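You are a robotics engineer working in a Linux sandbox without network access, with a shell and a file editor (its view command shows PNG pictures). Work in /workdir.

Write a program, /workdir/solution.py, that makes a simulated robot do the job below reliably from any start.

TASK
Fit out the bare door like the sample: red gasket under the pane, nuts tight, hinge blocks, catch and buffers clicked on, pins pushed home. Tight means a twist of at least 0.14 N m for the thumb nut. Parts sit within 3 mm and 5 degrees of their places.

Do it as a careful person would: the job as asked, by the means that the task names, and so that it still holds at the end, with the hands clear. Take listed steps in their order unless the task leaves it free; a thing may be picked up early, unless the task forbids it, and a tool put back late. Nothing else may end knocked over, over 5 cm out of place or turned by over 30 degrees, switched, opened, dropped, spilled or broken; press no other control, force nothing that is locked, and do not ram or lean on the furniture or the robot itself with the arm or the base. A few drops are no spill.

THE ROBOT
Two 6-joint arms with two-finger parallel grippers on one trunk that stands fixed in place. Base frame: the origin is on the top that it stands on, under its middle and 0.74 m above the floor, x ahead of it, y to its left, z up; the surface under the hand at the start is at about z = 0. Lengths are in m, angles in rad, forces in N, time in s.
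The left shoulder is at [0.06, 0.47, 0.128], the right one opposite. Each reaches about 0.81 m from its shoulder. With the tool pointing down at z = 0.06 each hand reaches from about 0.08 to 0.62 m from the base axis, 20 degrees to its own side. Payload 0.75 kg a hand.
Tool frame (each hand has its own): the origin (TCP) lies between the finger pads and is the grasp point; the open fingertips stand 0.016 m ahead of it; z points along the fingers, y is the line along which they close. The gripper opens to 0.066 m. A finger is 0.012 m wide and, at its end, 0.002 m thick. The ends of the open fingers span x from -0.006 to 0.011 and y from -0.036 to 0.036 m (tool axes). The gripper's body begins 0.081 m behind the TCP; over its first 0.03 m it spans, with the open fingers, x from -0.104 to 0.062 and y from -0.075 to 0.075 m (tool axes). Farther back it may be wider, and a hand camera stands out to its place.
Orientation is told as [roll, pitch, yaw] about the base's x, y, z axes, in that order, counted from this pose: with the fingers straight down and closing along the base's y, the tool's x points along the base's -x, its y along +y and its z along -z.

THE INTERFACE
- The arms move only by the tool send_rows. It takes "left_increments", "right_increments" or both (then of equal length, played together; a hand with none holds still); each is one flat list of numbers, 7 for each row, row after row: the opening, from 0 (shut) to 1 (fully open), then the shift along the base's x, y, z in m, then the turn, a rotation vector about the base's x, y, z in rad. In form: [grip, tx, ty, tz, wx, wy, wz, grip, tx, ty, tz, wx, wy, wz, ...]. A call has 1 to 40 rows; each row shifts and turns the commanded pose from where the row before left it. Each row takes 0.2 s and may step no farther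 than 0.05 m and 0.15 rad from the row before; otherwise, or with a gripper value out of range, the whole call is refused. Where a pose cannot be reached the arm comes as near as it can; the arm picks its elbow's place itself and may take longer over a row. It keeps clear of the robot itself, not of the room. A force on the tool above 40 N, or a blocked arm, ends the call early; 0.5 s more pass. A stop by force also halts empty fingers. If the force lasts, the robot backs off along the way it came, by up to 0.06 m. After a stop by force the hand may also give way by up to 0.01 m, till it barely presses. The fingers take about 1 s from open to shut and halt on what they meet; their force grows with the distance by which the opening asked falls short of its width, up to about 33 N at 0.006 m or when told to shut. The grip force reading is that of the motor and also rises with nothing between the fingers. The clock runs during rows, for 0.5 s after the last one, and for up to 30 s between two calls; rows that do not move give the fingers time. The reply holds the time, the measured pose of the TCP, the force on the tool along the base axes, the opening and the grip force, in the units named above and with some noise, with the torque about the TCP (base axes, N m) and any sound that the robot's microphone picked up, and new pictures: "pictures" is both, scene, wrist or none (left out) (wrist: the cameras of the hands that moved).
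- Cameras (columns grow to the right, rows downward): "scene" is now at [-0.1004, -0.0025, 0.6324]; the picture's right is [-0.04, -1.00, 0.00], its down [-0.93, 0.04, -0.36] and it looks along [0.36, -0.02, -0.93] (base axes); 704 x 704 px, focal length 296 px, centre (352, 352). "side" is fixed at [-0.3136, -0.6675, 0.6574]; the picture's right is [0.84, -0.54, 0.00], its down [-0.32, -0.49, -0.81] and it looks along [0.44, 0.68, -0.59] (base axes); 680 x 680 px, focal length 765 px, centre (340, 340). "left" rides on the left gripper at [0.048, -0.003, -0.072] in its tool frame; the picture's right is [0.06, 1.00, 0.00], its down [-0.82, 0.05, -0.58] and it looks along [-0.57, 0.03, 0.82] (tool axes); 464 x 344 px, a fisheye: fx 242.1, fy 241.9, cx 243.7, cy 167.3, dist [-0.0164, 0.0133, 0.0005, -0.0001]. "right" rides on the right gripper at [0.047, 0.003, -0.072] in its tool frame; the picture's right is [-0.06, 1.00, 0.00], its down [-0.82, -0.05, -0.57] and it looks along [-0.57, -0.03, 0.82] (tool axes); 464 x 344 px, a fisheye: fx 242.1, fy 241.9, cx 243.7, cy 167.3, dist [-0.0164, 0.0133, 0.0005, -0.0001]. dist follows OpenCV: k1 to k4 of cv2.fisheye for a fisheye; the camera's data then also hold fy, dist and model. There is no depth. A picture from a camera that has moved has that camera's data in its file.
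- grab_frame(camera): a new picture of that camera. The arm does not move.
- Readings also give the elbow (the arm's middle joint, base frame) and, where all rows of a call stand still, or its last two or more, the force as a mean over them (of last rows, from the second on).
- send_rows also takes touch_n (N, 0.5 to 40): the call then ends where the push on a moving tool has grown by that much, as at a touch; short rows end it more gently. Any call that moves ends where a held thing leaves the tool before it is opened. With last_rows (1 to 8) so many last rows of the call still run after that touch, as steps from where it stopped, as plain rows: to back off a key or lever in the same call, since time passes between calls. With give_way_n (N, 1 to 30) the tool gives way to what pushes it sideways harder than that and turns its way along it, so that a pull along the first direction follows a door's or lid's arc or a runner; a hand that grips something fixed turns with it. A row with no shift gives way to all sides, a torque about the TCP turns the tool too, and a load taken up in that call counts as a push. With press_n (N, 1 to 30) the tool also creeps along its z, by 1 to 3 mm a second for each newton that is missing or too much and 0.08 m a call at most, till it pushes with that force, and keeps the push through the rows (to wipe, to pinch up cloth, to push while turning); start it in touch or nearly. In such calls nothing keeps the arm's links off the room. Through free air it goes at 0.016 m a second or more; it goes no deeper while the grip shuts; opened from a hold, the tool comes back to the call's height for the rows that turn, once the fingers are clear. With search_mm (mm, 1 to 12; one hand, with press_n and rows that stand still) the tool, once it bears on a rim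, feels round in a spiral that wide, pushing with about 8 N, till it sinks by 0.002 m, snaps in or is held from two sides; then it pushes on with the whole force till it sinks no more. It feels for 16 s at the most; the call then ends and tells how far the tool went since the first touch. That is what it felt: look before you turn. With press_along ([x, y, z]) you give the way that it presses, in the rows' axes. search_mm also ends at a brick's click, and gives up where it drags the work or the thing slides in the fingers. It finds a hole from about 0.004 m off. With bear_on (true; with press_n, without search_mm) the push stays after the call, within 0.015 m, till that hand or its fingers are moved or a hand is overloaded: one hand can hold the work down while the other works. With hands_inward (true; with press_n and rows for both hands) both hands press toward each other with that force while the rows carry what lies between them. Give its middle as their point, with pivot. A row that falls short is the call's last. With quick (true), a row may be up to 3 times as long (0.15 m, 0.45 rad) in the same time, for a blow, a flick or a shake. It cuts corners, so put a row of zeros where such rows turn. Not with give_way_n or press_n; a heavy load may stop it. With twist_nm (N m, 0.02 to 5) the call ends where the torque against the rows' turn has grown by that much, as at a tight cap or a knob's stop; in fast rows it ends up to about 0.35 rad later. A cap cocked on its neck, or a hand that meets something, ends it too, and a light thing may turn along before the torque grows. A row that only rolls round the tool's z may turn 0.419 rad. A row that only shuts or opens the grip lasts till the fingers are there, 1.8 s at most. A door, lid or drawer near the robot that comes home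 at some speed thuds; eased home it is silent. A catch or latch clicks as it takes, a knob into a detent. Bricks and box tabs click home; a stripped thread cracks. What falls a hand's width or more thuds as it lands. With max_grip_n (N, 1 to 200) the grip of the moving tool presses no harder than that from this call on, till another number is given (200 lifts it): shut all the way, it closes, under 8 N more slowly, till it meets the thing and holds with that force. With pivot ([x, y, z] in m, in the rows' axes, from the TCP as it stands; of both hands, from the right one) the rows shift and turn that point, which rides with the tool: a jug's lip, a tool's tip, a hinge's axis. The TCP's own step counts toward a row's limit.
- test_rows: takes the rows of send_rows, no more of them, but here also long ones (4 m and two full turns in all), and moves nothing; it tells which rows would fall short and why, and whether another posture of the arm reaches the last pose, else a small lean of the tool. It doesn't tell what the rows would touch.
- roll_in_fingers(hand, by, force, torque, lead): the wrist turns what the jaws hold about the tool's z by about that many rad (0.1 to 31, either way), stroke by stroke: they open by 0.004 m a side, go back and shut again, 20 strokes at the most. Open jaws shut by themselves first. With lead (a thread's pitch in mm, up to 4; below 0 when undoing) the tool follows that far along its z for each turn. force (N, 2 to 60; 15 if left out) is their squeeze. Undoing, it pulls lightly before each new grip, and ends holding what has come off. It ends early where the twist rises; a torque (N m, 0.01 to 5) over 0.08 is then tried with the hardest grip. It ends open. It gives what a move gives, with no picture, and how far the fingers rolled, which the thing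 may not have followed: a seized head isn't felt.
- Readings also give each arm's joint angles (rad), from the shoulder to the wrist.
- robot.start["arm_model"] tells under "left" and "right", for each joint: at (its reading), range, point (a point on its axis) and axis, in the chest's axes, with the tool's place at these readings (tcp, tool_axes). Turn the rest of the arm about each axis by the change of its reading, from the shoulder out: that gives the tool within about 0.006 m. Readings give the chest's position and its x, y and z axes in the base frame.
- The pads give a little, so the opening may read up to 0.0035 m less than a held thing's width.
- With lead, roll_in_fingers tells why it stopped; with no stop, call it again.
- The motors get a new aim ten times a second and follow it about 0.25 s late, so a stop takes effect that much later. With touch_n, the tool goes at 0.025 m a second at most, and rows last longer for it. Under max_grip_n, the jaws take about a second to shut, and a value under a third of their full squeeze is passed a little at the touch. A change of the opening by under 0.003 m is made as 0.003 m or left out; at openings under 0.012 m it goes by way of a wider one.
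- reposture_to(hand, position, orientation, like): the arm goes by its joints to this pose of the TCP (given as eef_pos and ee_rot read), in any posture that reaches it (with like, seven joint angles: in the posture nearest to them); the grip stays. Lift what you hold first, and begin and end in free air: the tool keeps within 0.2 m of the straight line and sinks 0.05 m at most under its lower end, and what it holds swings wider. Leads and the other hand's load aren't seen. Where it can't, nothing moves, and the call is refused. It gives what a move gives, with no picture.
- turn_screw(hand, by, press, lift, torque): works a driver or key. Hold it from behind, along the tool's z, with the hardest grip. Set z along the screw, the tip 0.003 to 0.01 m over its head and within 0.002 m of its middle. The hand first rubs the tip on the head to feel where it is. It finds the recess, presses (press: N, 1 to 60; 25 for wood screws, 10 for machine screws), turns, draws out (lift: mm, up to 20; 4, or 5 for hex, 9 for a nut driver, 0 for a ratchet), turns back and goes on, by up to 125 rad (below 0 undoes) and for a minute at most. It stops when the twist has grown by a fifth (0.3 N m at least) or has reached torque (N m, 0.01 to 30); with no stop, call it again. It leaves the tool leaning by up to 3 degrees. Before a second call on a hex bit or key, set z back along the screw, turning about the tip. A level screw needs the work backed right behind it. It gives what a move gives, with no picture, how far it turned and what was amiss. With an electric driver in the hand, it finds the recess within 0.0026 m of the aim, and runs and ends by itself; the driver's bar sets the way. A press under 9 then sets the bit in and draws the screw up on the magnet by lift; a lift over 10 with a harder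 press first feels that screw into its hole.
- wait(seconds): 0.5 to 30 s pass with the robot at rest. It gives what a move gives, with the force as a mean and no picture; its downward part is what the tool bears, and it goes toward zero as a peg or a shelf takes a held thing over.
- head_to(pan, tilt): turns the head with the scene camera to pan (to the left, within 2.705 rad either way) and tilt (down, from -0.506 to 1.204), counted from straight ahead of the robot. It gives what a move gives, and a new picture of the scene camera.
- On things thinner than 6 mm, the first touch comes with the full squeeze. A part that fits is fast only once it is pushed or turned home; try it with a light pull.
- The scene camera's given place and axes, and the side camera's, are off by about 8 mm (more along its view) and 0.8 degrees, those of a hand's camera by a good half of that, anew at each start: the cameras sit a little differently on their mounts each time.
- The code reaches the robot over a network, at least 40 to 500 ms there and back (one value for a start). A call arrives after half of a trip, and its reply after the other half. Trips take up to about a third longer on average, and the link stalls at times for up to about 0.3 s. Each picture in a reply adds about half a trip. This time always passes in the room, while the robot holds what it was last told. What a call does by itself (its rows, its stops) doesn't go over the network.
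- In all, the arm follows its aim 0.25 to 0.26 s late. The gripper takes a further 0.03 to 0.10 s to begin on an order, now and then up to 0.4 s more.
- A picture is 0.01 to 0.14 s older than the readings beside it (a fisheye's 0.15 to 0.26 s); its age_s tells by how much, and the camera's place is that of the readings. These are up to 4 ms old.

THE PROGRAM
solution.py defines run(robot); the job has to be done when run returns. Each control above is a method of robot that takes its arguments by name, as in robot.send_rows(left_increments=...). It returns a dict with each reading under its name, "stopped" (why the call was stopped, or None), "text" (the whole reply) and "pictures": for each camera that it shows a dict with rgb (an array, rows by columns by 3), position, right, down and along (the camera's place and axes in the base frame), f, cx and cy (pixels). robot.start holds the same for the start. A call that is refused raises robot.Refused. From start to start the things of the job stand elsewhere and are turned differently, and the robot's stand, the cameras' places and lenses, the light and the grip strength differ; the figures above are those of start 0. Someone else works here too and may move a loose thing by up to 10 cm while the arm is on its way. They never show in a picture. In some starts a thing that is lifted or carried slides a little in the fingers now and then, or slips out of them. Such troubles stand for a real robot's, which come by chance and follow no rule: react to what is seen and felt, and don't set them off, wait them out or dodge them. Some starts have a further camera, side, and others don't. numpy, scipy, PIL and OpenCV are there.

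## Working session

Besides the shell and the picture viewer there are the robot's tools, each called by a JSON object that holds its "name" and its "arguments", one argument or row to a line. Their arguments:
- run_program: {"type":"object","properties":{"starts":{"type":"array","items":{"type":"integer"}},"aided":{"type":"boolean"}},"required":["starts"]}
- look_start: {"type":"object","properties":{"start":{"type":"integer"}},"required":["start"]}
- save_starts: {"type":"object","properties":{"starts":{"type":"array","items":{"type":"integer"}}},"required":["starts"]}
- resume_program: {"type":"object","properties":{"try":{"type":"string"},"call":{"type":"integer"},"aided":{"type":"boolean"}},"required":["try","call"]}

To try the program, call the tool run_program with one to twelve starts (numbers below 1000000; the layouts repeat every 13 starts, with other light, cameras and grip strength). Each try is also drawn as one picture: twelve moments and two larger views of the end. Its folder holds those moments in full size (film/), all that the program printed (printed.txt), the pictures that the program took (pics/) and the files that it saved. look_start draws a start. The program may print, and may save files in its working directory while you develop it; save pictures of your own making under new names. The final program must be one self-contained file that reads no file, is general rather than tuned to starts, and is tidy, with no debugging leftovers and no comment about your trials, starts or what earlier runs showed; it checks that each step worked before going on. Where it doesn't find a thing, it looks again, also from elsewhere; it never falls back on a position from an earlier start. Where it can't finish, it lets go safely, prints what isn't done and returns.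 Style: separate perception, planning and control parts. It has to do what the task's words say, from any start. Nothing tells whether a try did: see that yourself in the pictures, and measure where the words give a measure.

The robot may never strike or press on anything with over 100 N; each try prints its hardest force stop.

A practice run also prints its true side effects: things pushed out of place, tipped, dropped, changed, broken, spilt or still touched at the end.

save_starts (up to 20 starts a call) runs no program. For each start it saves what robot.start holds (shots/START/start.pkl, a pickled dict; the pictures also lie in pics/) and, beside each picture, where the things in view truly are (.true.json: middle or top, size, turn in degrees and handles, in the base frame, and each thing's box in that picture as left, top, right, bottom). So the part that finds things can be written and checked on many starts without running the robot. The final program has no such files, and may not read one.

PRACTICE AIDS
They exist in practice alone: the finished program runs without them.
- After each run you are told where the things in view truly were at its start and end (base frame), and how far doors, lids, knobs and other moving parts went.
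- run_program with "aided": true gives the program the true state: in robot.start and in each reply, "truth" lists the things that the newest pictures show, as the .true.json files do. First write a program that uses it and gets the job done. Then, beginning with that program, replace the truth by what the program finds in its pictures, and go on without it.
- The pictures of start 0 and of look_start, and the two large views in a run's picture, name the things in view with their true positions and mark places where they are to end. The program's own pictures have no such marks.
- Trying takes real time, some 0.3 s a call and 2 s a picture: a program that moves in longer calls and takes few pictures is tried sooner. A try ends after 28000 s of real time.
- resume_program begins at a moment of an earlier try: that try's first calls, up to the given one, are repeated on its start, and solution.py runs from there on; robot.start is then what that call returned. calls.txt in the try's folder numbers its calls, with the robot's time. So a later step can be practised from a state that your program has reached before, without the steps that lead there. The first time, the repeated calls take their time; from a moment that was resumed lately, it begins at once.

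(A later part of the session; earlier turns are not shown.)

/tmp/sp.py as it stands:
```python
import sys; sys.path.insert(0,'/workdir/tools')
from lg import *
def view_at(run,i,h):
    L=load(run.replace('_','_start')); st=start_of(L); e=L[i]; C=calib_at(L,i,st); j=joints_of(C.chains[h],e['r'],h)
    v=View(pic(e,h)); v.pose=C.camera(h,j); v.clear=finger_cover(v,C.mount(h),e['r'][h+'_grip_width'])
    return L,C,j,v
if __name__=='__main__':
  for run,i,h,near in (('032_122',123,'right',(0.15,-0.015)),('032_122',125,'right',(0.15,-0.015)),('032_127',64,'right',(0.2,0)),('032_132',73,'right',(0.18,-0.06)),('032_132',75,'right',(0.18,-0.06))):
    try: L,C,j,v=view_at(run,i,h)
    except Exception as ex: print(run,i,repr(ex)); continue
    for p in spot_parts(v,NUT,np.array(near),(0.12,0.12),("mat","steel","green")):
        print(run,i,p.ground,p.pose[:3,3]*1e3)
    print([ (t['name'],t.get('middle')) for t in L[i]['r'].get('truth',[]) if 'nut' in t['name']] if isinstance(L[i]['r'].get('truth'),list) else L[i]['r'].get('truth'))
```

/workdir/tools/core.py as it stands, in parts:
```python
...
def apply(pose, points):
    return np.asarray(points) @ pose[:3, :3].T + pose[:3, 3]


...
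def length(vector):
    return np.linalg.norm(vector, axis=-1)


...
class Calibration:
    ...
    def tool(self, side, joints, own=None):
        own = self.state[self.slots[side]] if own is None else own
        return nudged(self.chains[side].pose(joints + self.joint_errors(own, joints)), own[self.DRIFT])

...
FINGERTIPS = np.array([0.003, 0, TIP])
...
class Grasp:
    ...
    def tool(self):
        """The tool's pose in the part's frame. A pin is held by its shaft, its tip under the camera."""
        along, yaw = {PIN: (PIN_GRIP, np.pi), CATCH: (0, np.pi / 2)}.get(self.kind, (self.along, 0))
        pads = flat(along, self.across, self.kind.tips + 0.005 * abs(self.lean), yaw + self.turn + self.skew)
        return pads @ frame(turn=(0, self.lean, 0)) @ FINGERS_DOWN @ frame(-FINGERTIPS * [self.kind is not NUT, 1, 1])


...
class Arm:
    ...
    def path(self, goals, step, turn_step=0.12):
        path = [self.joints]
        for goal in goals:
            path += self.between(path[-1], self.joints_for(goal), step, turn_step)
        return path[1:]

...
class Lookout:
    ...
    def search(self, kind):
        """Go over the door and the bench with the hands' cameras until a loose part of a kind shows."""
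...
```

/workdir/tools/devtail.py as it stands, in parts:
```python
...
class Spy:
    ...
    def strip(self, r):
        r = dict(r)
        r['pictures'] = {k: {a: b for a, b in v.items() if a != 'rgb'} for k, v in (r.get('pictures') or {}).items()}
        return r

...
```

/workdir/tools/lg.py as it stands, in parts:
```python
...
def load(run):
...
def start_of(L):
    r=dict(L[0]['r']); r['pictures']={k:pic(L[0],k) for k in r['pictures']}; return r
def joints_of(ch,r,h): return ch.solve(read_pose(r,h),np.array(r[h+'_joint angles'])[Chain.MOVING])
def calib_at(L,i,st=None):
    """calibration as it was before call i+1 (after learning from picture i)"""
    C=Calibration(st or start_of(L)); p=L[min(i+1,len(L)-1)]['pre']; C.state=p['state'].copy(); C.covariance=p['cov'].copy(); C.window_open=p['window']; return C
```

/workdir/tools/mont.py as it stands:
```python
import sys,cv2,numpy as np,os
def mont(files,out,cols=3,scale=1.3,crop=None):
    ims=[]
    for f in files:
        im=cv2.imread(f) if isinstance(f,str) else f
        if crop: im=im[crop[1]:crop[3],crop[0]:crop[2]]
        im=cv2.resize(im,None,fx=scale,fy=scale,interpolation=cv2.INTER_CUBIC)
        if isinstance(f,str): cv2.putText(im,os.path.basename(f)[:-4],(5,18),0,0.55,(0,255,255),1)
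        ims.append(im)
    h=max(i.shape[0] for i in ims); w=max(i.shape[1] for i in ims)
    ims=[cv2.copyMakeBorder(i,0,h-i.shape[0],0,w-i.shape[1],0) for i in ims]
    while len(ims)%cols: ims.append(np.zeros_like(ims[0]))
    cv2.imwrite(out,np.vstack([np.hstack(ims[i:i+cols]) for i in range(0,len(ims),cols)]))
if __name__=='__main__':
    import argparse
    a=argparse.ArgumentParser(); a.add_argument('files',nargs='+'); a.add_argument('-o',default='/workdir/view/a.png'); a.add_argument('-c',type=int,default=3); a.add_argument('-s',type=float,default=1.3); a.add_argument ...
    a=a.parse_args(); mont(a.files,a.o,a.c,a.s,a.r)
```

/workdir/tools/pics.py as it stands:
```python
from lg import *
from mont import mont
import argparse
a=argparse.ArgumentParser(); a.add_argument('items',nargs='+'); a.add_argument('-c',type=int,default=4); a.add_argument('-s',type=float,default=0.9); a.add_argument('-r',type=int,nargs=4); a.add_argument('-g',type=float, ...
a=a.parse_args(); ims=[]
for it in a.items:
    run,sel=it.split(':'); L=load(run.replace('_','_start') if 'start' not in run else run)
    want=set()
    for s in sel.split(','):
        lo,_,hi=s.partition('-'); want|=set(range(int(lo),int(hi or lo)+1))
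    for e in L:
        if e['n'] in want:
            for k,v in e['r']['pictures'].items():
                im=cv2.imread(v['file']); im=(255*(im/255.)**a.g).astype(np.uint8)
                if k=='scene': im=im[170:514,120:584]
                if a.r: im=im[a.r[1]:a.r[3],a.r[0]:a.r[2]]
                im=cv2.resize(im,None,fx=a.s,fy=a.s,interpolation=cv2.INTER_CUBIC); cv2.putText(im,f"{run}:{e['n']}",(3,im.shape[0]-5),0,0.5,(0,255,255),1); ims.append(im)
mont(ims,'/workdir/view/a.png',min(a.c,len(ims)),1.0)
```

View /workdir/view/a.png

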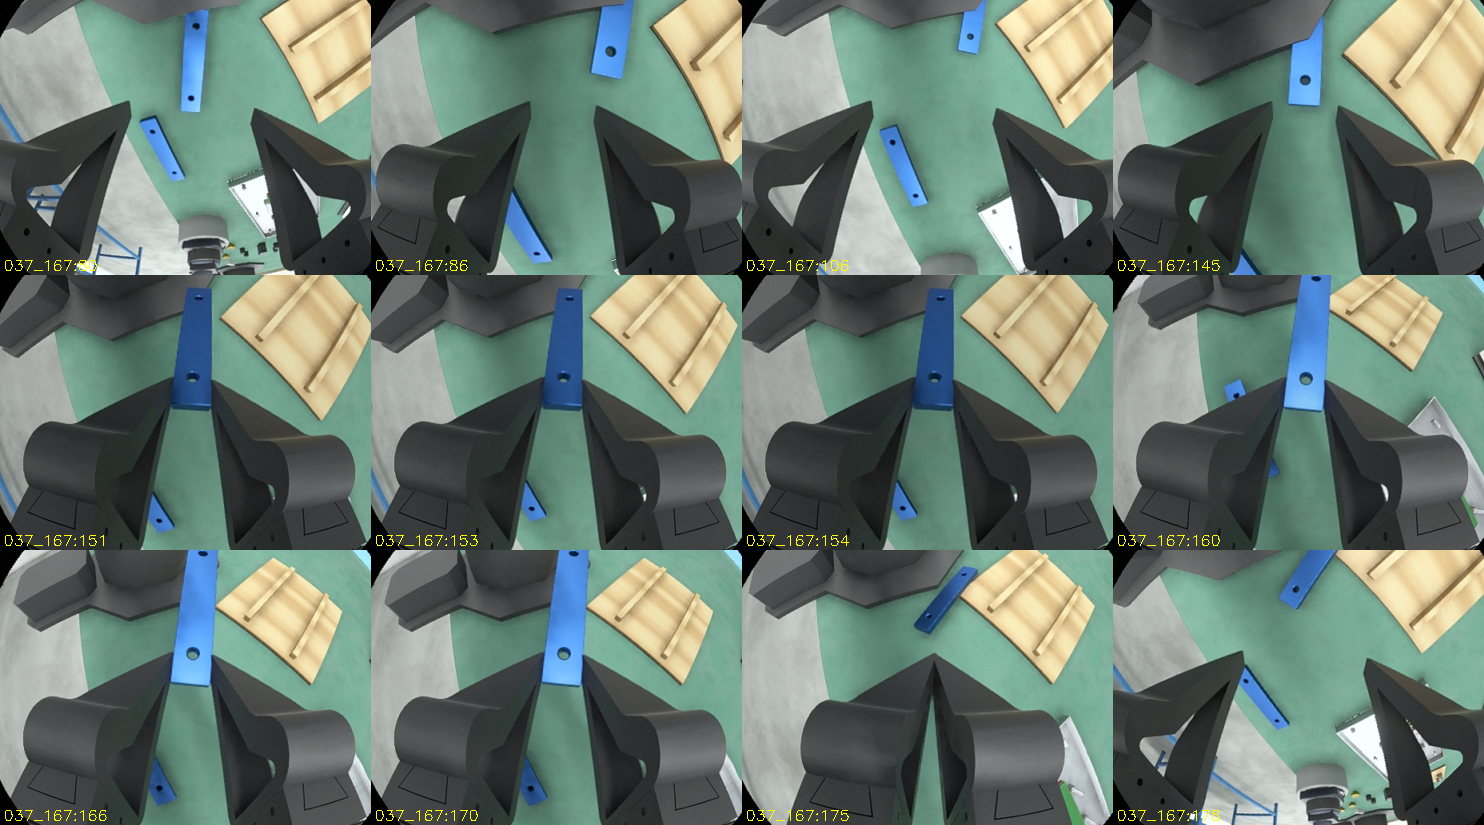

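```bash
cd /workdir; cat > /tmp/t5.py <<'E'
import sys; sys.path.insert(0,'/tmp')
from sp import *
L=load('037_start167'); st=start_of(L)
for i in list(range(145,176)):
    e=L[i]
    if e['r'] is None or 'left_eef_pos' not in e['r']: print(i,e.get('name'), (e['r'] or {}).get('text','')[:150]); continue
    C=calib_at(L,i,st); j=joints_of(C.chains['left'],e['r'],'left'); T=C.tool('left',j)
    held=e['pre']['held']['left'][1] if e['pre']['held']['left'] else None
    s=''
    if held is not None:
        P=T@held; ends=apply(P,[(-0.052,0,0),(0.052,0,0)])
        s=' ends %s %s r %s'%(np.round(ends[0]*1e3),np.round(ends[1]*1e3),np.round(length(ends[:,:2]-C.chains['left'].shoulder[:2])*1e3))
    print(i,e.get('name'),'tips',np.round(apply(T,FINGERTIPS)*1e3),'z',np.round(T[:3,2],2),'F',e['r']['left_contact_force'],'j',np.round(j,2),s)
E
./py /tmp/t5.py; grep -n "pin" runs/037_start169/notes.txt | cut -c1-200 | head -40
```

```text
145 send_rows tips [  80.0  320.0   27.0] z [ 0.2  0.5 -0.8] F [-0.9, -1.3, 1.4] j [ 1.7 -0.0  2.4 -0.1  1.3 -0.2] 
146 send_rows tips [  87.0  333.0   10.0] z [ 0.2  0.5 -0.9] F [-1.1, -1.3, 0.5] j [ 1.6 -0.0  2.5 -0.2  1.1 -0.2] 
147 send_rows tips [  86.0  337.0    8.0] z [ 0.2  0.5 -0.8] F [1.0, -2.0, 1.2] j [ 1.6 -0.0  2.5 -0.2  1.2 -0.2] 
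148 send_rows tips [  86.0  335.0    4.0] z [ 0.2  0.5 -0.9] F [0.4, -1.0, 2.2] j [ 1.6  0.0  2.5 -0.2  1.1 -0.2] 
149 send_rows tips [  86.0  336.0    4.0] z [ 0.2  0.5 -0.8] F [-0.5, -1.2, 1.6] j [ 1.6  0.0  2.5 -0.2  1.1 -0.2] 
150 test_rows every row is in reach
151 send_rows tips [  70.0  296.0   75.0] z [ 0.2  0.5 -0.9] F [2.0, -1.0, -5.1] j [ 1.7 -0.1  2.3 -0.1  1.4 -0.2]  ends [  66.0  286.0   71.0] [ 105.0  383.0   69.0] r [ 184.0   98.0]
152 test_rows every row is in reach
153 send_rows tips [  67.0  290.0   88.0] z [ 0.2  0.5 -0.9] F [0.5, 0.0, -4.3] j [ 1.7 -0.1  2.2 -0.1  1.5 -0.2]  ends [  61.0  276.0   93.0] [  98.0  362.0   47.0] r [ 194.0  114.0]
154 send_rows tips [  67.0  290.0   88.0] z [ 0.2  0.5 -0.9] F [-0.3, -1.3, -2.5] j [ 1.7 -0.1  2.2 -0.1  1.5 -0.2]  ends [  62.0  278.0   89.0] [  99.0  363.0   41.0] r [ 192.0  114.0]
155 test_rows every row is in reach
156 test_rows every row is in reach
157 send_rows tips [  79.0  296.0   22.0] z [ 0.3  0.8 -0.6] F [-1.1, -12.5, 31.3] j [ 1.7  0.4  2.1 -0.2  1.5 -0.1]  ends [  74.0  286.0   18.0] [ 116.0  381.0   12.0] r [ 185.0  105.0]
158 send_rows tips [  81.0  298.0   14.0] z [ 0.3  0.7 -0.6] F [1.4, -0.7, -0.3] j [ 1.7  0.3  2.2 -0.2  1.5 -0.1]  ends [  77.0  288.0   10.0] [119.0 382.0  -1.0] r [ 183.0  106.0]
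159 test_rows every row is in reach
160 send_rows tips [  40.0  207.0   94.0] z [ 0.3  0.7 -0.6] F [1.8, 5.4, -0.8] j [ 1.8  0.4  1.7 -0.1  1.9 -0.1]  ends [  36.0  196.0   90.0] [  77.0  291.0   79.0] r [ 275.0  180.0]
161 test_rows every row is in reach
162 send_rows tips [  49.0  255.0   96.0] z [ 0.3  0.7 -0.6] F [-0.7, -4.9, -1.1] j [ 1.8  0.2  1.9 -0.1  1.8 -0.1]  ends [  46.0  247.0   87.0] [  89.0  340.0  101.0] r [ 224.0  133.0]
163 test_rows every row is in reach
164 test_rows left hand would fall short: row 10, 11, 12, 13, 14, 17, 21, 22, 23, 24, 25, 30, 31, 32, 33, 34, 36 (row 10: the arm can't take that pose from this pos
165 test_rows left hand would fall short: row 10, 11, 12, 13, 14, 15, 17, 18, 19, 20, 24 (row 10: the arm can't take that pose from this posture; short by 0.002 m a
166 send_rows tips [  49.0  256.0   95.0] z [ 0.3  0.7 -0.6] F [-0.3, -4.1, -1.3] j [ 1.8  0.2  1.9 -0.1  1.8 -0.1]  ends [  45.0  248.0   86.0] [  88.0  341.0  101.0] r [ 223.0  132.0]
167 test_rows every row is in reach
168 test_rows left hand would fall short: row 10, 11, 12, 13, 14, 17, 21, 22, 23, 24, 25, 32, 33, 34, 36 (row 10: the arm can't take that pose from this posture; sh
169 test_rows left hand would fall short: row 10, 11, 12, 13, 14, 15, 17, 18, 19, 20, 24 (row 10: the arm can't take that pose from this posture; short by 0.002 m a
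170 send_rows tips [  49.0  257.0   96.0] z [ 0.3  0.7 -0.6] F [-0.2, -4.5, -2.0] j [ 1.8  0.2  1.9 -0.1  1.8 -0.1]  ends [  45.0  248.0   86.0] [  88.0  342.0  101.0] r [ 222.0  132.0]
171 test_rows every row is in reach
172 test_rows every row is in reach
173 send_rows tips [  81.0  323.0   24.0] z [ 0.2  0.6 -0.7] F [0.1, -0.9, 1.3] j [ 1.7  0.1  2.3 -0.2  1.4 -0.1]  ends [  78.0  313.0   16.0] [ 116.0  409.0   16.0] r [ 158.0   83.0]
174 test_rows every row is in reach
175 send_rows tips [  60.0  262.0   92.0] z [ 0.2  0.6 -0.7] F [2.2, 4.0, 0.4] j [ 1.7  0.1  2.0 -0.1  1.7 -0.1]  ends [  56.0  252.0   84.0] [  95.0  348.0   83.0] r [ 218.0  127.0]
32:[49 109s]   pinch w 5.0
53:[67 143s]   pinch w 51.0
79:[90 186s]   pinch w 19.0
101:[113 219s]   pinch w 19.0
121:[133 260s]   pinch w 19.0
206:[320 565s]   pinch w 18.7
283:[485 837s]   pinch w 19.0
369:[683 1159s]   pinch w 18.5
442:[832 1402s]   pinch w 17.3
461:[856 1440s]   pinch w 17.5
486:[882 1484s]   pinch w 17.5
509:[916 1524s]   pinch w 35.0
530:[946 1561s]   pinch w 35.0
549:[967 1590s]   pinch w 12.7
569:[1008 1628s]   pinch w 12.7
586:[1032 1660s]   pinch w 12.7
606:[1051 1690s]   pinch w 13.0
626:[1070 1726s]   pinch w 13.0
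642:[1083 1753s] TAKE right hinge pin [ 318.0 -270.3   14.0]
643:[1085 1758s]   locate hinge pin wood sur 3 share 0.95 12/12 3/3 13/15 7/7 17/17 50/50 1/1 2/8 6/6 51/51 [  0.5  -0.7   0.0   0.0   0.0 102.2]
645:[1088 1768s]   locate hinge pin wood sur 0 share 0.90 13/17 0/3 0/1 0/3 12/17 4/4 6/6 4/4 47/47 2/2 12/12 2/2 47/47 [ 0.9 -0.3  0.0  0.0  0.0 19.9]
647:[1091 1773s]   pinch w 4.7
650:[1093 1774s] PLACE right hinge pin at (0, 0) mm on the door
659:[1103 1796s] TAKE left hinge pin [206.6 -55.6  12.0]
660:[1105 1802s]   locate hinge pin green sur 1 share 1.00 17/17 2/2 2/2 3/3 16/16 3/3 8/8 3/3 48/48 1/1 14/14 1/1 48/48 [ 1.3 -1.3  0.0  0.0 -0.0  6.0]
662:[1107 1804s]   locate hinge pin green sur 1 share 0.93 15/17 2/3 1/1 3/3 16/17 4/4 6/6 4/4 45/47 0/2 9/12 2/2 47/47 [ 0.4  0.9  0.0 -0.0  0.0  2.8]
664:[1110 1808s]   pinch w 5.0
667:[1112 1810s] PLACE left hinge pin at (-80, 52) mm on the door
676:[1124 1837s]   pin at -2.0 [-2.4 -0.0  0.3 -8.4 10.3 -1.2] F [ 0.7  0.4  2.2]
677:[1125 1838s]   pin at -1.0 [ 0.2  1.9 -1.3  1.0 -2.2 -0.3] F [-1.6  3.2  0.9]
678:[1126 1840s]   pin at 4.0 [  0.7   1.6  -0.8 -13.4 -14.7  -0.8] F [ 0.4 -3.7 -2.6]
683:[1130 1849s]   pin short [-36.2   3.8   5.2] True
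686:[1135 1855s]   pin at -2.0 [-1.5 -0.0 -0.5 -3.8 10.5 -2.8] F [ 0.8 -1.8  0.5]
687:[1136 1856s]   pin at -1.0 [ 0.3  0.7 -0.3 -0.9  3.2  4.0] F [ 0.8 -3.9 -2.7]
688:[1137 1858s]   pin at 4.0 [ 1.9  0.2  0.2 -9.5 -8.3 -3.4] F [ 0.8 -3.4  0.9]
694:[1141 1866s] TROUBLE the hinge pin has left the hand 
695:[1146 1880s] TAKE left hinge pin [ 261.9   16.2    2.0]
696:[1148 1881s]   locate hinge pin steel NONE [ 0.0  0.0  0.0 -0.0 -0.0 -0.0]
697:[1154 1888s] TROUBLE the hinge pin is not where it was seen 
698:[1156 1894s] TAKE right hinge pin [ 316.9 -271.7   14.0]
```

View /workdir/runs/037_start169/film.png

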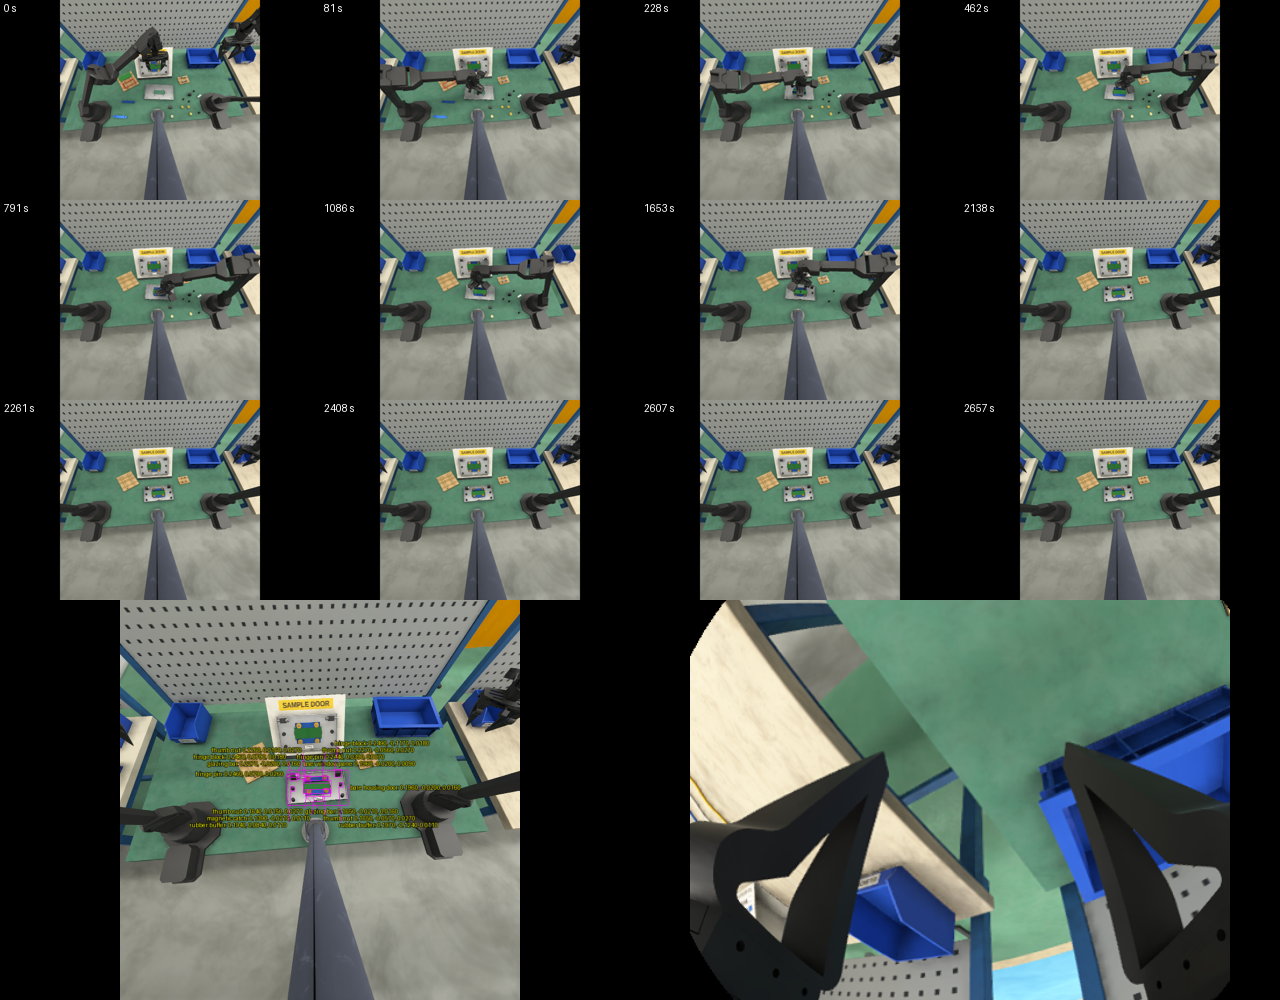

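```bash
cd /workdir; sed -n 659,745p runs/037_start169/notes.txt | cut -c1-230; ./py tools/pics.py 037_169:1112,1115,1116,1121,1130,1132,1141,1148,1150,1152,1154 -s 0.8 -c 4
```

```text
[1103 1796s] TAKE left hinge pin [206.6 -55.6  12.0]
[1105 1802s]   locate hinge pin green sur 1 share 1.00 17/17 2/2 2/2 3/3 16/16 3/3 8/8 3/3 48/48 1/1 14/14 1/1 48/48 [ 1.3 -1.3  0.0  0.0 -0.0  6.0]
[1106 1802s]   grasp turn 0 lean 0.0 at 0 0 crowd 0.17 1
[1107 1804s]   locate hinge pin green sur 1 share 0.93 15/17 2/3 1/1 3/3 16/17 4/4 6/6 4/4 45/47 0/2 9/12 2/2 47/47 [ 0.4  0.9  0.0 -0.0  0.0  2.8]
[1109 1807s]     descend -0.5 F [-0.8 -1.8  2.1]
[1110 1808s]   pinch w 5.0
[1110 1808s]   gripped w 5.0 miss [-0.3 -0.5  1.9 -0.2 -7.9 -5.7] F [-0.8  0.9  2.6]
[1111 1810s]   held | sur 0 share 0.91 [ 0.2 -0.2 -0.1  0.0 -4.6  3.0] | sur 1 share 0.91 [  1.4  -0.2  -1.3   0.0 -98.6   6.5] w 5.0
[1112 1810s] PLACE left hinge pin at (-80, 52) mm on the door
[1114 1813s]   door ok sur 0 share 0.90 4/16 66/68 55/55 [-0.0  0.1 -0.1  0.4  0.7 -0.7]
[1114 1813s]   held | NONE  | NONE  w 5.0
[1115 1815s]   door ok sur 0 share 0.87 6/18 54/55 26/26 [ 0.0 -0.2 -0.0  0.6 -0.9 -0.8]
[1115 1815s]   held | NONE  | NONE  w 5.0
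[1118 1827s]   door ok sur 2 share 0.88 59/60 4/15 113/124 [ 0.1  0.1  0.0 -2.5  1.0  3.1]
[1120 1832s]   helper miss [ -3.0  -4.5  -1.9 -33.0  17.0   3.2] F [ -7.4 -12.3  21.0] joints [ 0.9 -0.0  2.5  1.4  0.3 -2.5]
[1121 1833s]   door ok sur 1 share 0.85 6/19 52/53 24/24 [ 0.0 -0.1 -0.0  0.0 -0.9  0.3]
[1121 1833s]   held | NONE  | NONE  w 5.0
[1124 1837s]   pin at -2.0 [-2.4 -0.0  0.3 -8.4 10.3 -1.2] F [ 0.7  0.4  2.2]
[1125 1838s]   pin at -1.0 [ 0.2  1.9 -1.3  1.0 -2.2 -0.3] F [-1.6  3.2  0.9]
[1126 1840s]   pin at 4.0 [  0.7   1.6  -0.8 -13.4 -14.7  -0.8] F [ 0.4 -3.7 -2.6]
[1127 1842s]   shove 7 gone 0.7 [-1.3  0.9  3.5] F [  3.4 -14.3  -2.6] helper [ -6.6 -11.2  20.4] turn [-19.4  -6.2  -1.3]
[1128 1845s]   shove 9 gone 0.8 [-1.6  1.0  3.9] F [  3.0 -13.8  -2.5] helper [-5.3 -9.8 19.7] turn [-32.6 -10.7  -5.7]
[1130 1849s]   door ok sur 0 share 0.87 9/20 49/51 26/26 [ 0.2  0.5 -0.1  0.5 -0.9 -3.7]
[1130 1849s]   held | NONE  | NONE  w 4.7
[1130 1849s]   pin short [-36.2   3.8   5.2] True
[1132 1852s]   door ok sur 1 share 0.88 1/13 76/77 21/21 [-0.1 -0.3  0.1  0.2 -0.3  0.6]
[1132 1852s]   held | NONE  | NONE  w 4.5
[1135 1855s]   pin at -2.0 [-1.5 -0.0 -0.5 -3.8 10.5 -2.8] F [ 0.8 -1.8  0.5]
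[1136 1856s]   pin at -1.0 [ 0.3  0.7 -0.3 -0.9  3.2  4.0] F [ 0.8 -3.9 -2.7]
[1137 1858s]   pin at 4.0 [ 1.9  0.2  0.2 -9.5 -8.3 -3.4] F [ 0.8 -3.4  0.9]
[1138 1859s]   > send_rows STOP:stopped in row 5 (left hand): the held thing left the tool; the commanded pose is now the measured one stopped in row 5 (left hand): the held thing left the tool; the commanded pose is now the measu
[1138 1859s]   shove 7 gone 8.9 [-1.5  9.2 -9.7] F [-1.8  4.4 -0.6] helper [-5.4 -9.0 21.0] turn [19.4  3.7 -5.1]
[1139 1862s]   shove 9 gone 21.1 [-1.0 21.5 -2.9] F [  4.5 -16.1  -5.1] helper [-5.9 -8.9 20.3] turn [ -6.5   0.5 -11.7]
[1141 1866s]   door ok sur 1 share 0.92 6/16 60/60 25/25 20/20 [  2.5   1.9  -0.4   0.1   0.6 -13.0]
[1141 1866s]   held | NONE  | NONE  w 0.0
[1141 1866s] TROUBLE the hinge pin has left the hand 
[1146 1880s] TAKE left hinge pin [ 261.9   16.2    2.0]
[1148 1881s]   locate hinge pin steel NONE [ 0.0  0.0  0.0 -0.0 -0.0 -0.0]
[1154 1888s] TROUBLE the hinge pin is not where it was seen 
[1156 1894s] TAKE right hinge pin [ 316.9 -271.7   14.0]
[1158 1904s]   locate hinge pin wood sur 3 share 0.94 16/16 0/1 1/3 2/4 16/16 1/1 9/9 4/4 49/49 9/14 2/2 49/49 [  0.3  -0.6  -0.0   0.0   0.0 -95.6]
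[1159 1904s]   grasp turn 0 lean 0.0 at 0 0 crowd 0.01 1
[1160 1908s]   locate hinge pin wood sur 0 share 0.87 8/17 0/3 0/1 0/3 12/17 4/4 6/6 4/4 47/47 2/2 12/12 1/2 47/47 [ -0.0  -0.5  -0.0   0.0   0.0 -10.7]
[1162 1911s]     descend -0.3 F [ 0.5 -0.3  2.1]
[1163 1912s]   pinch w 4.7
[1163 1912s]   gripped w 4.7 miss [ 0.4 -0.8  0.6 -8.1  1.2 -3.6] F [ 0.2 -0.4  3.8]
[1164 1914s]   held | sur 0 share 1.00 [ 0.1  0.2  0.0 -0.0 -8.7 -4.8] | sur 1 share 0.99 [  1.8   0.1   1.6   0.0 -91.6  -7.7] w 4.7
[1165 1914s] PLACE right hinge pin at (0, 0) mm on the door
[1167 1920s]   door ok sur 10 share 0.94 13/15 58/64 60/60 [  1.1   0.0  -0.1  -0.2  -0.3 -12.2]
[1167 1920s]   held | sur 0 share 0.88 [ 0.1 -0.0 -0.0  0.1  0.4  0.5] | sur 0 share 0.93 [  1.2  -0.0  -1.3   0.2 -75.3  -0.8] w 4.7
[1168 1922s]   door ok sur 1 share 0.96 13/17 54/55 48/48 [ 0.5  0.2  0.0 -0.4  1.2 -0.6]
[1168 1922s]   held | sur 0 share 0.96 [ 0.0  0.0  0.1 -0.0  0.0 -0.7] | sur 1 share 0.97 [  1.6  -0.1   1.8   0.3 -63.6  -2.4] w 4.7
[1169 1924s]   lower [  0.2   1.1  19.5] F [ 0.3 -0.2  1.5]
[1170 1925s]   lower [-0.9 -0.9 11.5] F [ 1.1  1.8  0.4]
[1171 1926s]   lower [-0.2 -0.0  5.8] F [-0.4  0.5  2.7]
[1172 1928s]   lower [ 0.9  0.1 -0.4] F [-1.0 -2.3  4.4]
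[1175 1936s] TAKE left hinge pin [210.3 -25.0  12.0]
[1177 1943s]   locate hinge pin green sur 1 share 1.00 17/17 2/2 2/2 3/3 16/16 3/3 8/8 3/3 47/47 1/1 14/14 1/1 47/47 [-0.2 -0.1 -0.0 -0.0  0.0 51.0]
[1178 1943s]   grasp turn 0 lean 0.0 at 0 0 crowd 0.17 1
[1179 1945s]   locate hinge pin green sur 1 share 0.96 15/17 3/3 1/1 3/3 17/17 3/3 7/7 4/4 47/47 2/2 9/13 1/1 47/47 [-0.2  1.1 -0.0 -0.0 -0.0  0.5]
[1181 1948s]     descend -0.8 F [ 0.4 -0.2  1.5]
[1182 1949s]   pinch w 4.7
[1182 1949s]   gripped w 4.7 miss [ 1.4 -0.2  1.5 -4.3 -7.8  1.7] F [-1.0  2.8  2.6]
[1183 1951s]   held | sur 0 share 0.91 [-0.0  0.0  0.0 -0.0 -9.6  2.9] | sur 2 share 0.91 [   2.4   -0.0   -1.8   -0.0 -172.5    8.3] w 4.7
[1184 1951s] PLACE left hinge pin at (-80, 52) mm on the door
[1186 1958s]   door ok sur 3 share 0.91 5/17 62/62 55/55 [ 0.4  0.5 -0.0  1.1 -0.2 -6.0]
[1186 1958s]   held | NONE  | NONE  w 5.0
[1187 1960s]   door ok sur 1 share 0.88 6/17 61/62 25/25 [ 0.2  0.1  0.1  1.0 -1.3 -1.4]
[1187 1960s]   held | NONE  | NONE  w 5.0
[1189 1968s]   door ok sur 5 share 0.79 31/31 17/23 30/39 81/108 [ 1.3 -0.7 -0.2 -1.3 -3.6 -1.0]
[1191 1972s]   helper miss [  0.6  -0.2  -1.8 -23.3  -7.4  -0.1] F [-3.5 -9.4 20.3] joints [ 0.7  0.1  2.2  1.0  0.8 -1.1]
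[1192 1974s]   door ok sur 0 share 0.89 7/18 57/57 23/23 [-0.0 -0.0 -0.1 -0.0  0.0 -0.4]
[1192 1974s]   held | NONE  | NONE  w 5.0
[1195 1977s]   pin at -2.0 [-1.4  0.1 -0.4 -2.7  7.0 -2.2] F [ 1.7 -1.7  1.2]
[1196 1978s]   pin at -1.0 [-0.1  0.8 -0.7 -2.7  1.8  6.7] F [ 3.4 -7.6 -0.8]
[1197 1980s]   pin at 4.0 [ 2.3  0.8 -0.2 -1.5 -9.0 -7.5] F [ 2.5 -6.4 -1.8]
[1198 1982s]   shove 7 gone 20.3 [  2.6  20.1   1.3] F [  3.9 -12.2  -3.0] helper [-3.2 -9.3 20.1] turn [-5.4 -9.5 -0.8]
[1200 1986s]   door ok sur 0 share 0.94 9/19 62/62 66/67 23/23 [ 1.4  0.9 -0.2  0.0 -0.6 -4.4]
[1200 1986s]   held | NONE  | NONE  w 5.0
[1200 1986s]   pin short [-16.6   0.5   0.7] True
[1205 1993s]   behind [ 0.0  0.2 -0.0  0.5 -2.3  0.3] F [ 0.3  0.8  1.1]
[1206 1995s]   shove 9 gone 25.0 [-2.4 25.5 -9.5] F [  3.9 -12.4  -1.5] helper [-3.6 -7.2 18.6] turn [12.7  5.9 -9.2]
[1207 1998s]   shove 13 gone 29.6 [-6.5 30.7 -3.5] F [  2.0 -20.7  -6.5] helper [-2.2 -2.7 18.9] turn [ -2.5  11.3 -22.4]
[1211 2006s]   lifted F [ 0.5  0.6 -4.3]
[1214 2014s]   door ok sur 8 share 0.90 3/15 54/58 38/38 46/46 [  4.4   4.8  -0.5   0.4  -0.2 -35.4]
[1216 2019s]   door ok sur 0 share 0.97 23/25 32/36 116/116 78/79 [-0.3 -0.1  0.1  0.4 -1.7 -1.6]
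[1216 2019s]   SEATED shortfall 34.5
```

View /workdir/view/a.png

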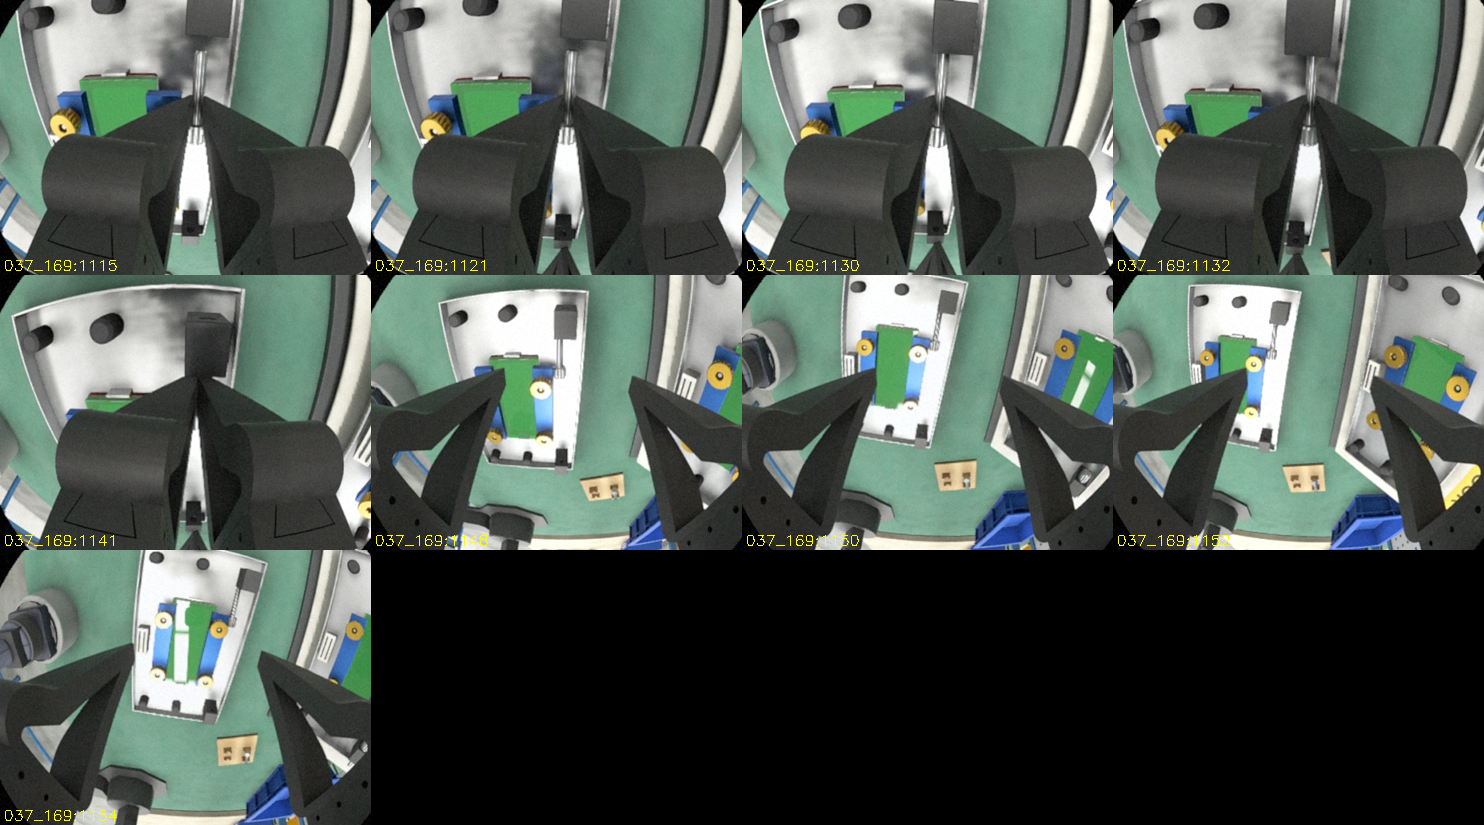

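```bash
cd /workdir; cat > /tmp/t6.py <<'E'
import re,glob
num=r'-?\d+\.?\d*'
rows=[]
for f in sorted(glob.glob('runs/02[68]_*/notes.txt')+glob.glob('runs/03[0367]_*/notes.txt')):
    trial=0; cur=None; grip=None
    for l in open(f):
        if 'gripped w' in l: grip=re.findall(num,l.split('miss')[1])[:3]
        if 'PLACE' in l and 'hinge pin' in l and '52)' in l: trial=0
        m=re.search(r'pin at (\S+) \[(.*?)\] F \[(.*?)\]',l)
        if m:
            if m.group(1)=='-2.0': trial+=1; cur={'f':f[5:17],'trial':trial,'sh':[],'grip':grip}
            cur[m.group(1)]=[float(x) for x in re.findall(num,m.group(2))[:3]]; cur['F']=[float(x) for x in re.findall(num,m.group(3))]
        m=re.search(r'shove (\d+) gone (\S+) \[(.*?)\]',l)
        if m and cur: cur['sh'].append((int(m.group(1)),float(m.group(2)),float(re.findall(num,m.group(3))[2])))
        m=re.search(r'pin short \[(.*?)\]',l)
        if m and cur:
            cur['short']=[float(x) for x in re.findall(num,m.group(1))]; rows.append(cur); cur=None
        if 'TROUBLE' in l and cur: cur['short']=l.strip()[:70]; rows.append(cur); cur=None
ok=[r for r in rows if not isinstance(r['short'],str) and r['short'][0]>-29]
print(len(rows),len(ok))
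for r in rows:
    if r not in ok or r['trial']>1: print(r['f'],r['trial'],'grip',r['grip'],r.get('-2.0'),r.get('-1.0'),r.get('4.0'),r['sh'][:3],r['short'])
import numpy as np
a=np.array([r['4.0'] for r in ok]); b=np.array([r['-1.0'] for r in ok]); c=np.array([r['-2.0'] for r in ok])
print('ok at 4:',np.percentile(a[:,0],[0,5,10,25,50,75,100]))
print('ok at -1:',np.percentile(b[:,0],[0,5,10,25,50,75,100]), 'lat',np.percentile(np.hypot(b[:,1],b[:,2]),[50,75,90,95,100]))
print('ok lat at 4',np.percentile(np.hypot(a[:,1],a[:,2]),[50,75,90,95,100]))
print('first shove gone',np.percentile([r['sh'][0][1] for r in ok],[0,5,10,25,50,75]))
E
./py /tmp/t6.py; grep -l "hinge pin has left\|not in its block" runs/*/notes.txt; sed -n 745,790p runs/037_start169/notes.txt | cut -c1-200
```

```text
127 122
030_start135 1 grip ['-1.3', '-1.6', '0.2'] [-1.6, 1.0, 0.5] [-1.6, 0.6, -0.4] [0.6, 2.3, -0.4] [(7, 0.5, -3.1), (9, 1.0, -2.3)] [-37.0, 5.6, -2.6]
030_start135 2 grip ['-1.3', '-1.6', '0.2'] [-2.7, 1.1, -0.3] [-1.4, -0.6, 0.8] [3.2, -0.2, 0.4] [(7, 4.7, -3.2), (9, 6.1, -2.9), (11, 19.1, -0.1)] [-16.0, 0.3, -0.6]
033_start145 1 grip ['0.9', '0.8', '-1.5'] [-0.9, -1.4, -1.9] [-0.3, -0.0, -1.4] [0.1, 0.7, 2.8] [(7, 0.4, 2.9), (9, 0.4, 3.6)] [-37.6, -3.6, 10.8]
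033_start145 2 grip ['0.9', '0.8', '-1.5'] [0.2, -0.9, -1.2] [-1.5, -0.2, 1.0] [2.0, 0.8, 1.3] [(7, 7.2, -3.9), (9, 10.1, -3.3), (11, 21.3, -1.8)] [-16.2, 0.2, 0.2]
037_start160 1 grip ['-1.0', '-0.9', '0.2'] [-1.5, 0.8, 0.4] [-1.6, 0.1, -0.3] [0.9, 1.8, -1.7] [(7, 0.3, -0.1), (9, 1.3, 0.7)] [-30.5, 0.5, -1.5]
037_start160 2 grip ['-1.0', '-0.9', '0.2'] [-0.4, 0.5, -0.2] [-1.3, -0.8, -0.5] [3.8, 0.6, -0.9] [(7, 5.5, -2.0), (9, 8.1, -0.9), (11, 16.8, 0.2)] [-18.5, 0.4, -1.2]
037_start169 1 grip ['-0.3', '-0.5', '1.9'] [-2.4, -0.0, 0.3] [0.2, 1.9, -1.3] [0.7, 1.6, -0.8] [(7, 0.7, 3.5), (9, 0.8, 3.9)] [-36.2, 3.8, 5.2]
037_start169 2 grip ['-0.3', '-0.5', '1.9'] [-1.5, -0.0, -0.5] [0.3, 0.7, -0.3] [1.9, 0.2, 0.2] [(7, 8.9, -9.7), (9, 21.1, -2.9)] [1141 1866s] TROUBLE the hinge pin has left the hand
ok at 4: [0.8 1.4 1.5 1.9 2.4 3.2 5.5]
ok at -1: [-3.1   -1.995 -1.69  -1.2   -0.7   -0.125  0.7  ] lat [0.87732986 1.20726831 1.74465088 2.15588713 3.08868904]
ok lat at 4 [0.53851648 0.85132968 1.23028552 1.49571068 1.91049732]
first shove gone [ 0.     0.81   1.5    5.525  7.35  12.375]
runs/018_start46/notes.txt
runs/037_start169/notes.txt
[1216 2019s]   SEATED shortfall 34.5
[1220 2031s]   door ok sur 4 share 0.81 31/31 17/24 32/38 81/106 [ 0.6 -0.2  0.4 -1.6 -1.8  6.0]
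[1222 2036s]   helper miss [ -0.8  -0.6  -2.1 -18.1  -5.6   6.5] F [-3.8 -8.7 18.2] joints [ 0.7  0.2  2.2  1.0  0.8 -1.0]
[1225 2040s]   behind [ 0.3 -2.1  1.3 -2.2  0.5 -8.0] F [-2.1  5.5  0.1]
[1226 2042s]   shove 12 gone 41.7 [ 1.1 41.7 -7.6] F [  4.7 -16.8  -4.7] helper [-4.2 -5.5 17.1] turn [-7.8  3.4 -1.2]
[1227 2045s]   shove 15 gone 47.9 [-3.8 48.5 -1.8] F [  3.1 -22.0  -6.9] helper [-2.5 -0.9 18.4] turn [-15.3   6.4  -7.7]
[1231 2053s]   lifted F [-0.7  0.2 -3.2]
[1234 2061s]   door ok sur 18 share 0.90 3/14 32/33 38/40 47/47 [  7.1   7.2  -0.3   0.9  -1.1 -46.2]
[1236 2065s]   door ok sur 0 share 0.98 23/24 34/37 114/114 77/77 [-0.1 -0.4 -0.0  0.3 -1.5 -1.4]
[1236 2065s]   SEATED shortfall 34.5
[1240 2078s]   door ok sur 5 share 0.81 39/39 39/51 83/109 [ 0.1 -1.7  0.2 -2.8  3.9 -2.4]
[1242 2082s]   helper miss [ -1.3  -2.9   0.6 -27.8   3.6   7.5] F [ -5.6 -10.4  21.0] joints [ 0.8  0.1  2.4  1.3  0.4 -0.3]
[1245 2086s]   behind [ 1.0 -1.2  0.4 -2.3  0.8  0.3] F [-0.8  5.4  0.6]
[1246 2089s]   shove 15 gone 44.3 [-6.0 44.7 -5.9] F [  4.2 -16.6  -3.9] helper [-2.2 -6.6 17.1] turn [-16.8   0.0  -7.3]
[1247 2092s]   shove 18 gone 51.9 [-11.4  52.5  -4.8] F [  1.7 -22.5  -8.6] helper [-2.5 -2.6 20.2] turn [-17.8  11.7 -27.7]
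[1251 2100s]   lifted F [ 1.0  2.2 -2.8]
[1254 2108s]   door ok sur 29 share 0.90 3/15 42/44 38/39 46/46 [ 10.3   8.3  -0.2  -0.6   0.2 -51.7]
[1256 2112s]   door ok sur 1 share 0.98 21/22 33/36 114/114 78/78 [ 0.5 -0.2 -0.1 -0.1 -2.0 -0.9]
[1256 2112s]   SEATED shortfall -1.0
[1257 2121s] TAKE right hinge pin [ 316.9 -271.7   14.0]
[1259 2128s]   locate hinge pin wood NONE [ 0.0  0.0  0.0  0.0  0.0  0.0]
[1261 2131s] TROUBLE the hinge pin is not where it was seen 
[1263 2138s] TAKE right hinge pin [ 318.7 -272.5   14.0]
[1265 2147s]   locate hinge pin wood NONE [ 0.0  0.0  0.0  0.0  0.0  0.0]
[1267 2150s] TROUBLE the hinge pin is not where it was seen 
[1302 2207s] TROUBLE no loose hinge pin is to be found 
[1308 2218s]   locate hinge pin steel sur 2 share 0.62 17/17 1/3 6/8 2/3 17/17 1/2 1/3 0/20 26/41 [  0.1   3.9  -0.0   0.0  -0.0 -75.8]
[1308 2218s] TAKE right hinge pin [205.6 -31.3   2.0]
[1310 2221s]   locate hinge pin steel NONE [ 0.0  0.0 -0.0  0.0 -0.0 -0.0]
[1316 2228s] TROUBLE the hinge pin is not where it was seen 
[1324 2244s]   locate hinge pin steel sur 2 share 0.67 17/17 1/3 6/8 2/3 17/17 2/2 1/3 0/17 28/41 [  0.3   4.9   0.0   0.0   0.0 -70.6]
[1324 2244s] TAKE right hinge pin [205.9 -31.6   2.0]
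[1326 2247s]   locate hinge pin steel NONE [ 0.0  0.0  0.0  0.0 -0.0  0.0]
[1332 2254s] TROUBLE the hinge pin is not where it was seen 
[1340 2270s]   locate hinge pin steel NONE [ 0.0  0.0  0.0  0.0  0.0  0.0]
[1369 2311s]   locate hinge pin mat sur 15 share 0.60 0/17 0/3 3/8 0/3 0/17 0/2 0/3 44/45 42/45 1/4 0/6 4/4 [ -5.6  -5.3   0.0  -0.0  -0.0 327.3]
[1369 2311s] TAKE left hinge pin [ 234.7  272.5    0.0]
[1371 2315s]   locate hinge pin mat sur 0 share 0.34 0/16 0/1 1/14 0/1 0/15 0/2 0/4 0/1 49/49 5/49 0/3 0/8 1/3 [ 0.1  1.8  0.0 -0.0  0.0 18.1]
[1373 2318s] TROUBLE the hinge pin is not where it was seen 
[1379 2330s]   locate hinge pin steel sur 2 share 0.62 17/17 0/3 5/8 2/3 17/17 2/2 0/3 0/19 28/43 [  0.8   3.9   0.0   0.0  -0.0 -69.6]
[1379 2330s] TAKE right hinge pin [207.4 -32.1   2.0]
[1381 2333s]   locate hinge pin steel NONE [ 0.0  0.0  0.0 -0.0 -0.0 -0.0]
[1387 2340s] TROUBLE the hinge pin is not where it was seen 
[1395 2356s]   locate hinge pin steel NONE [ 0.0  0.0  0.0  0.0  0.0  0.0]
[1424 2397s]   locate hinge pin mat sur 15 share 0.64 0/17 1/3 4/8 0/3 0/17 0/2 0/3 45/45 45/45 2/4 0/6 3/4 [ -6.1  -4.7   0.0   0.0  -0.0 339.5]
[1424 2397s] TAKE left hinge pin [ 234.8  273.5    0.0]
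```

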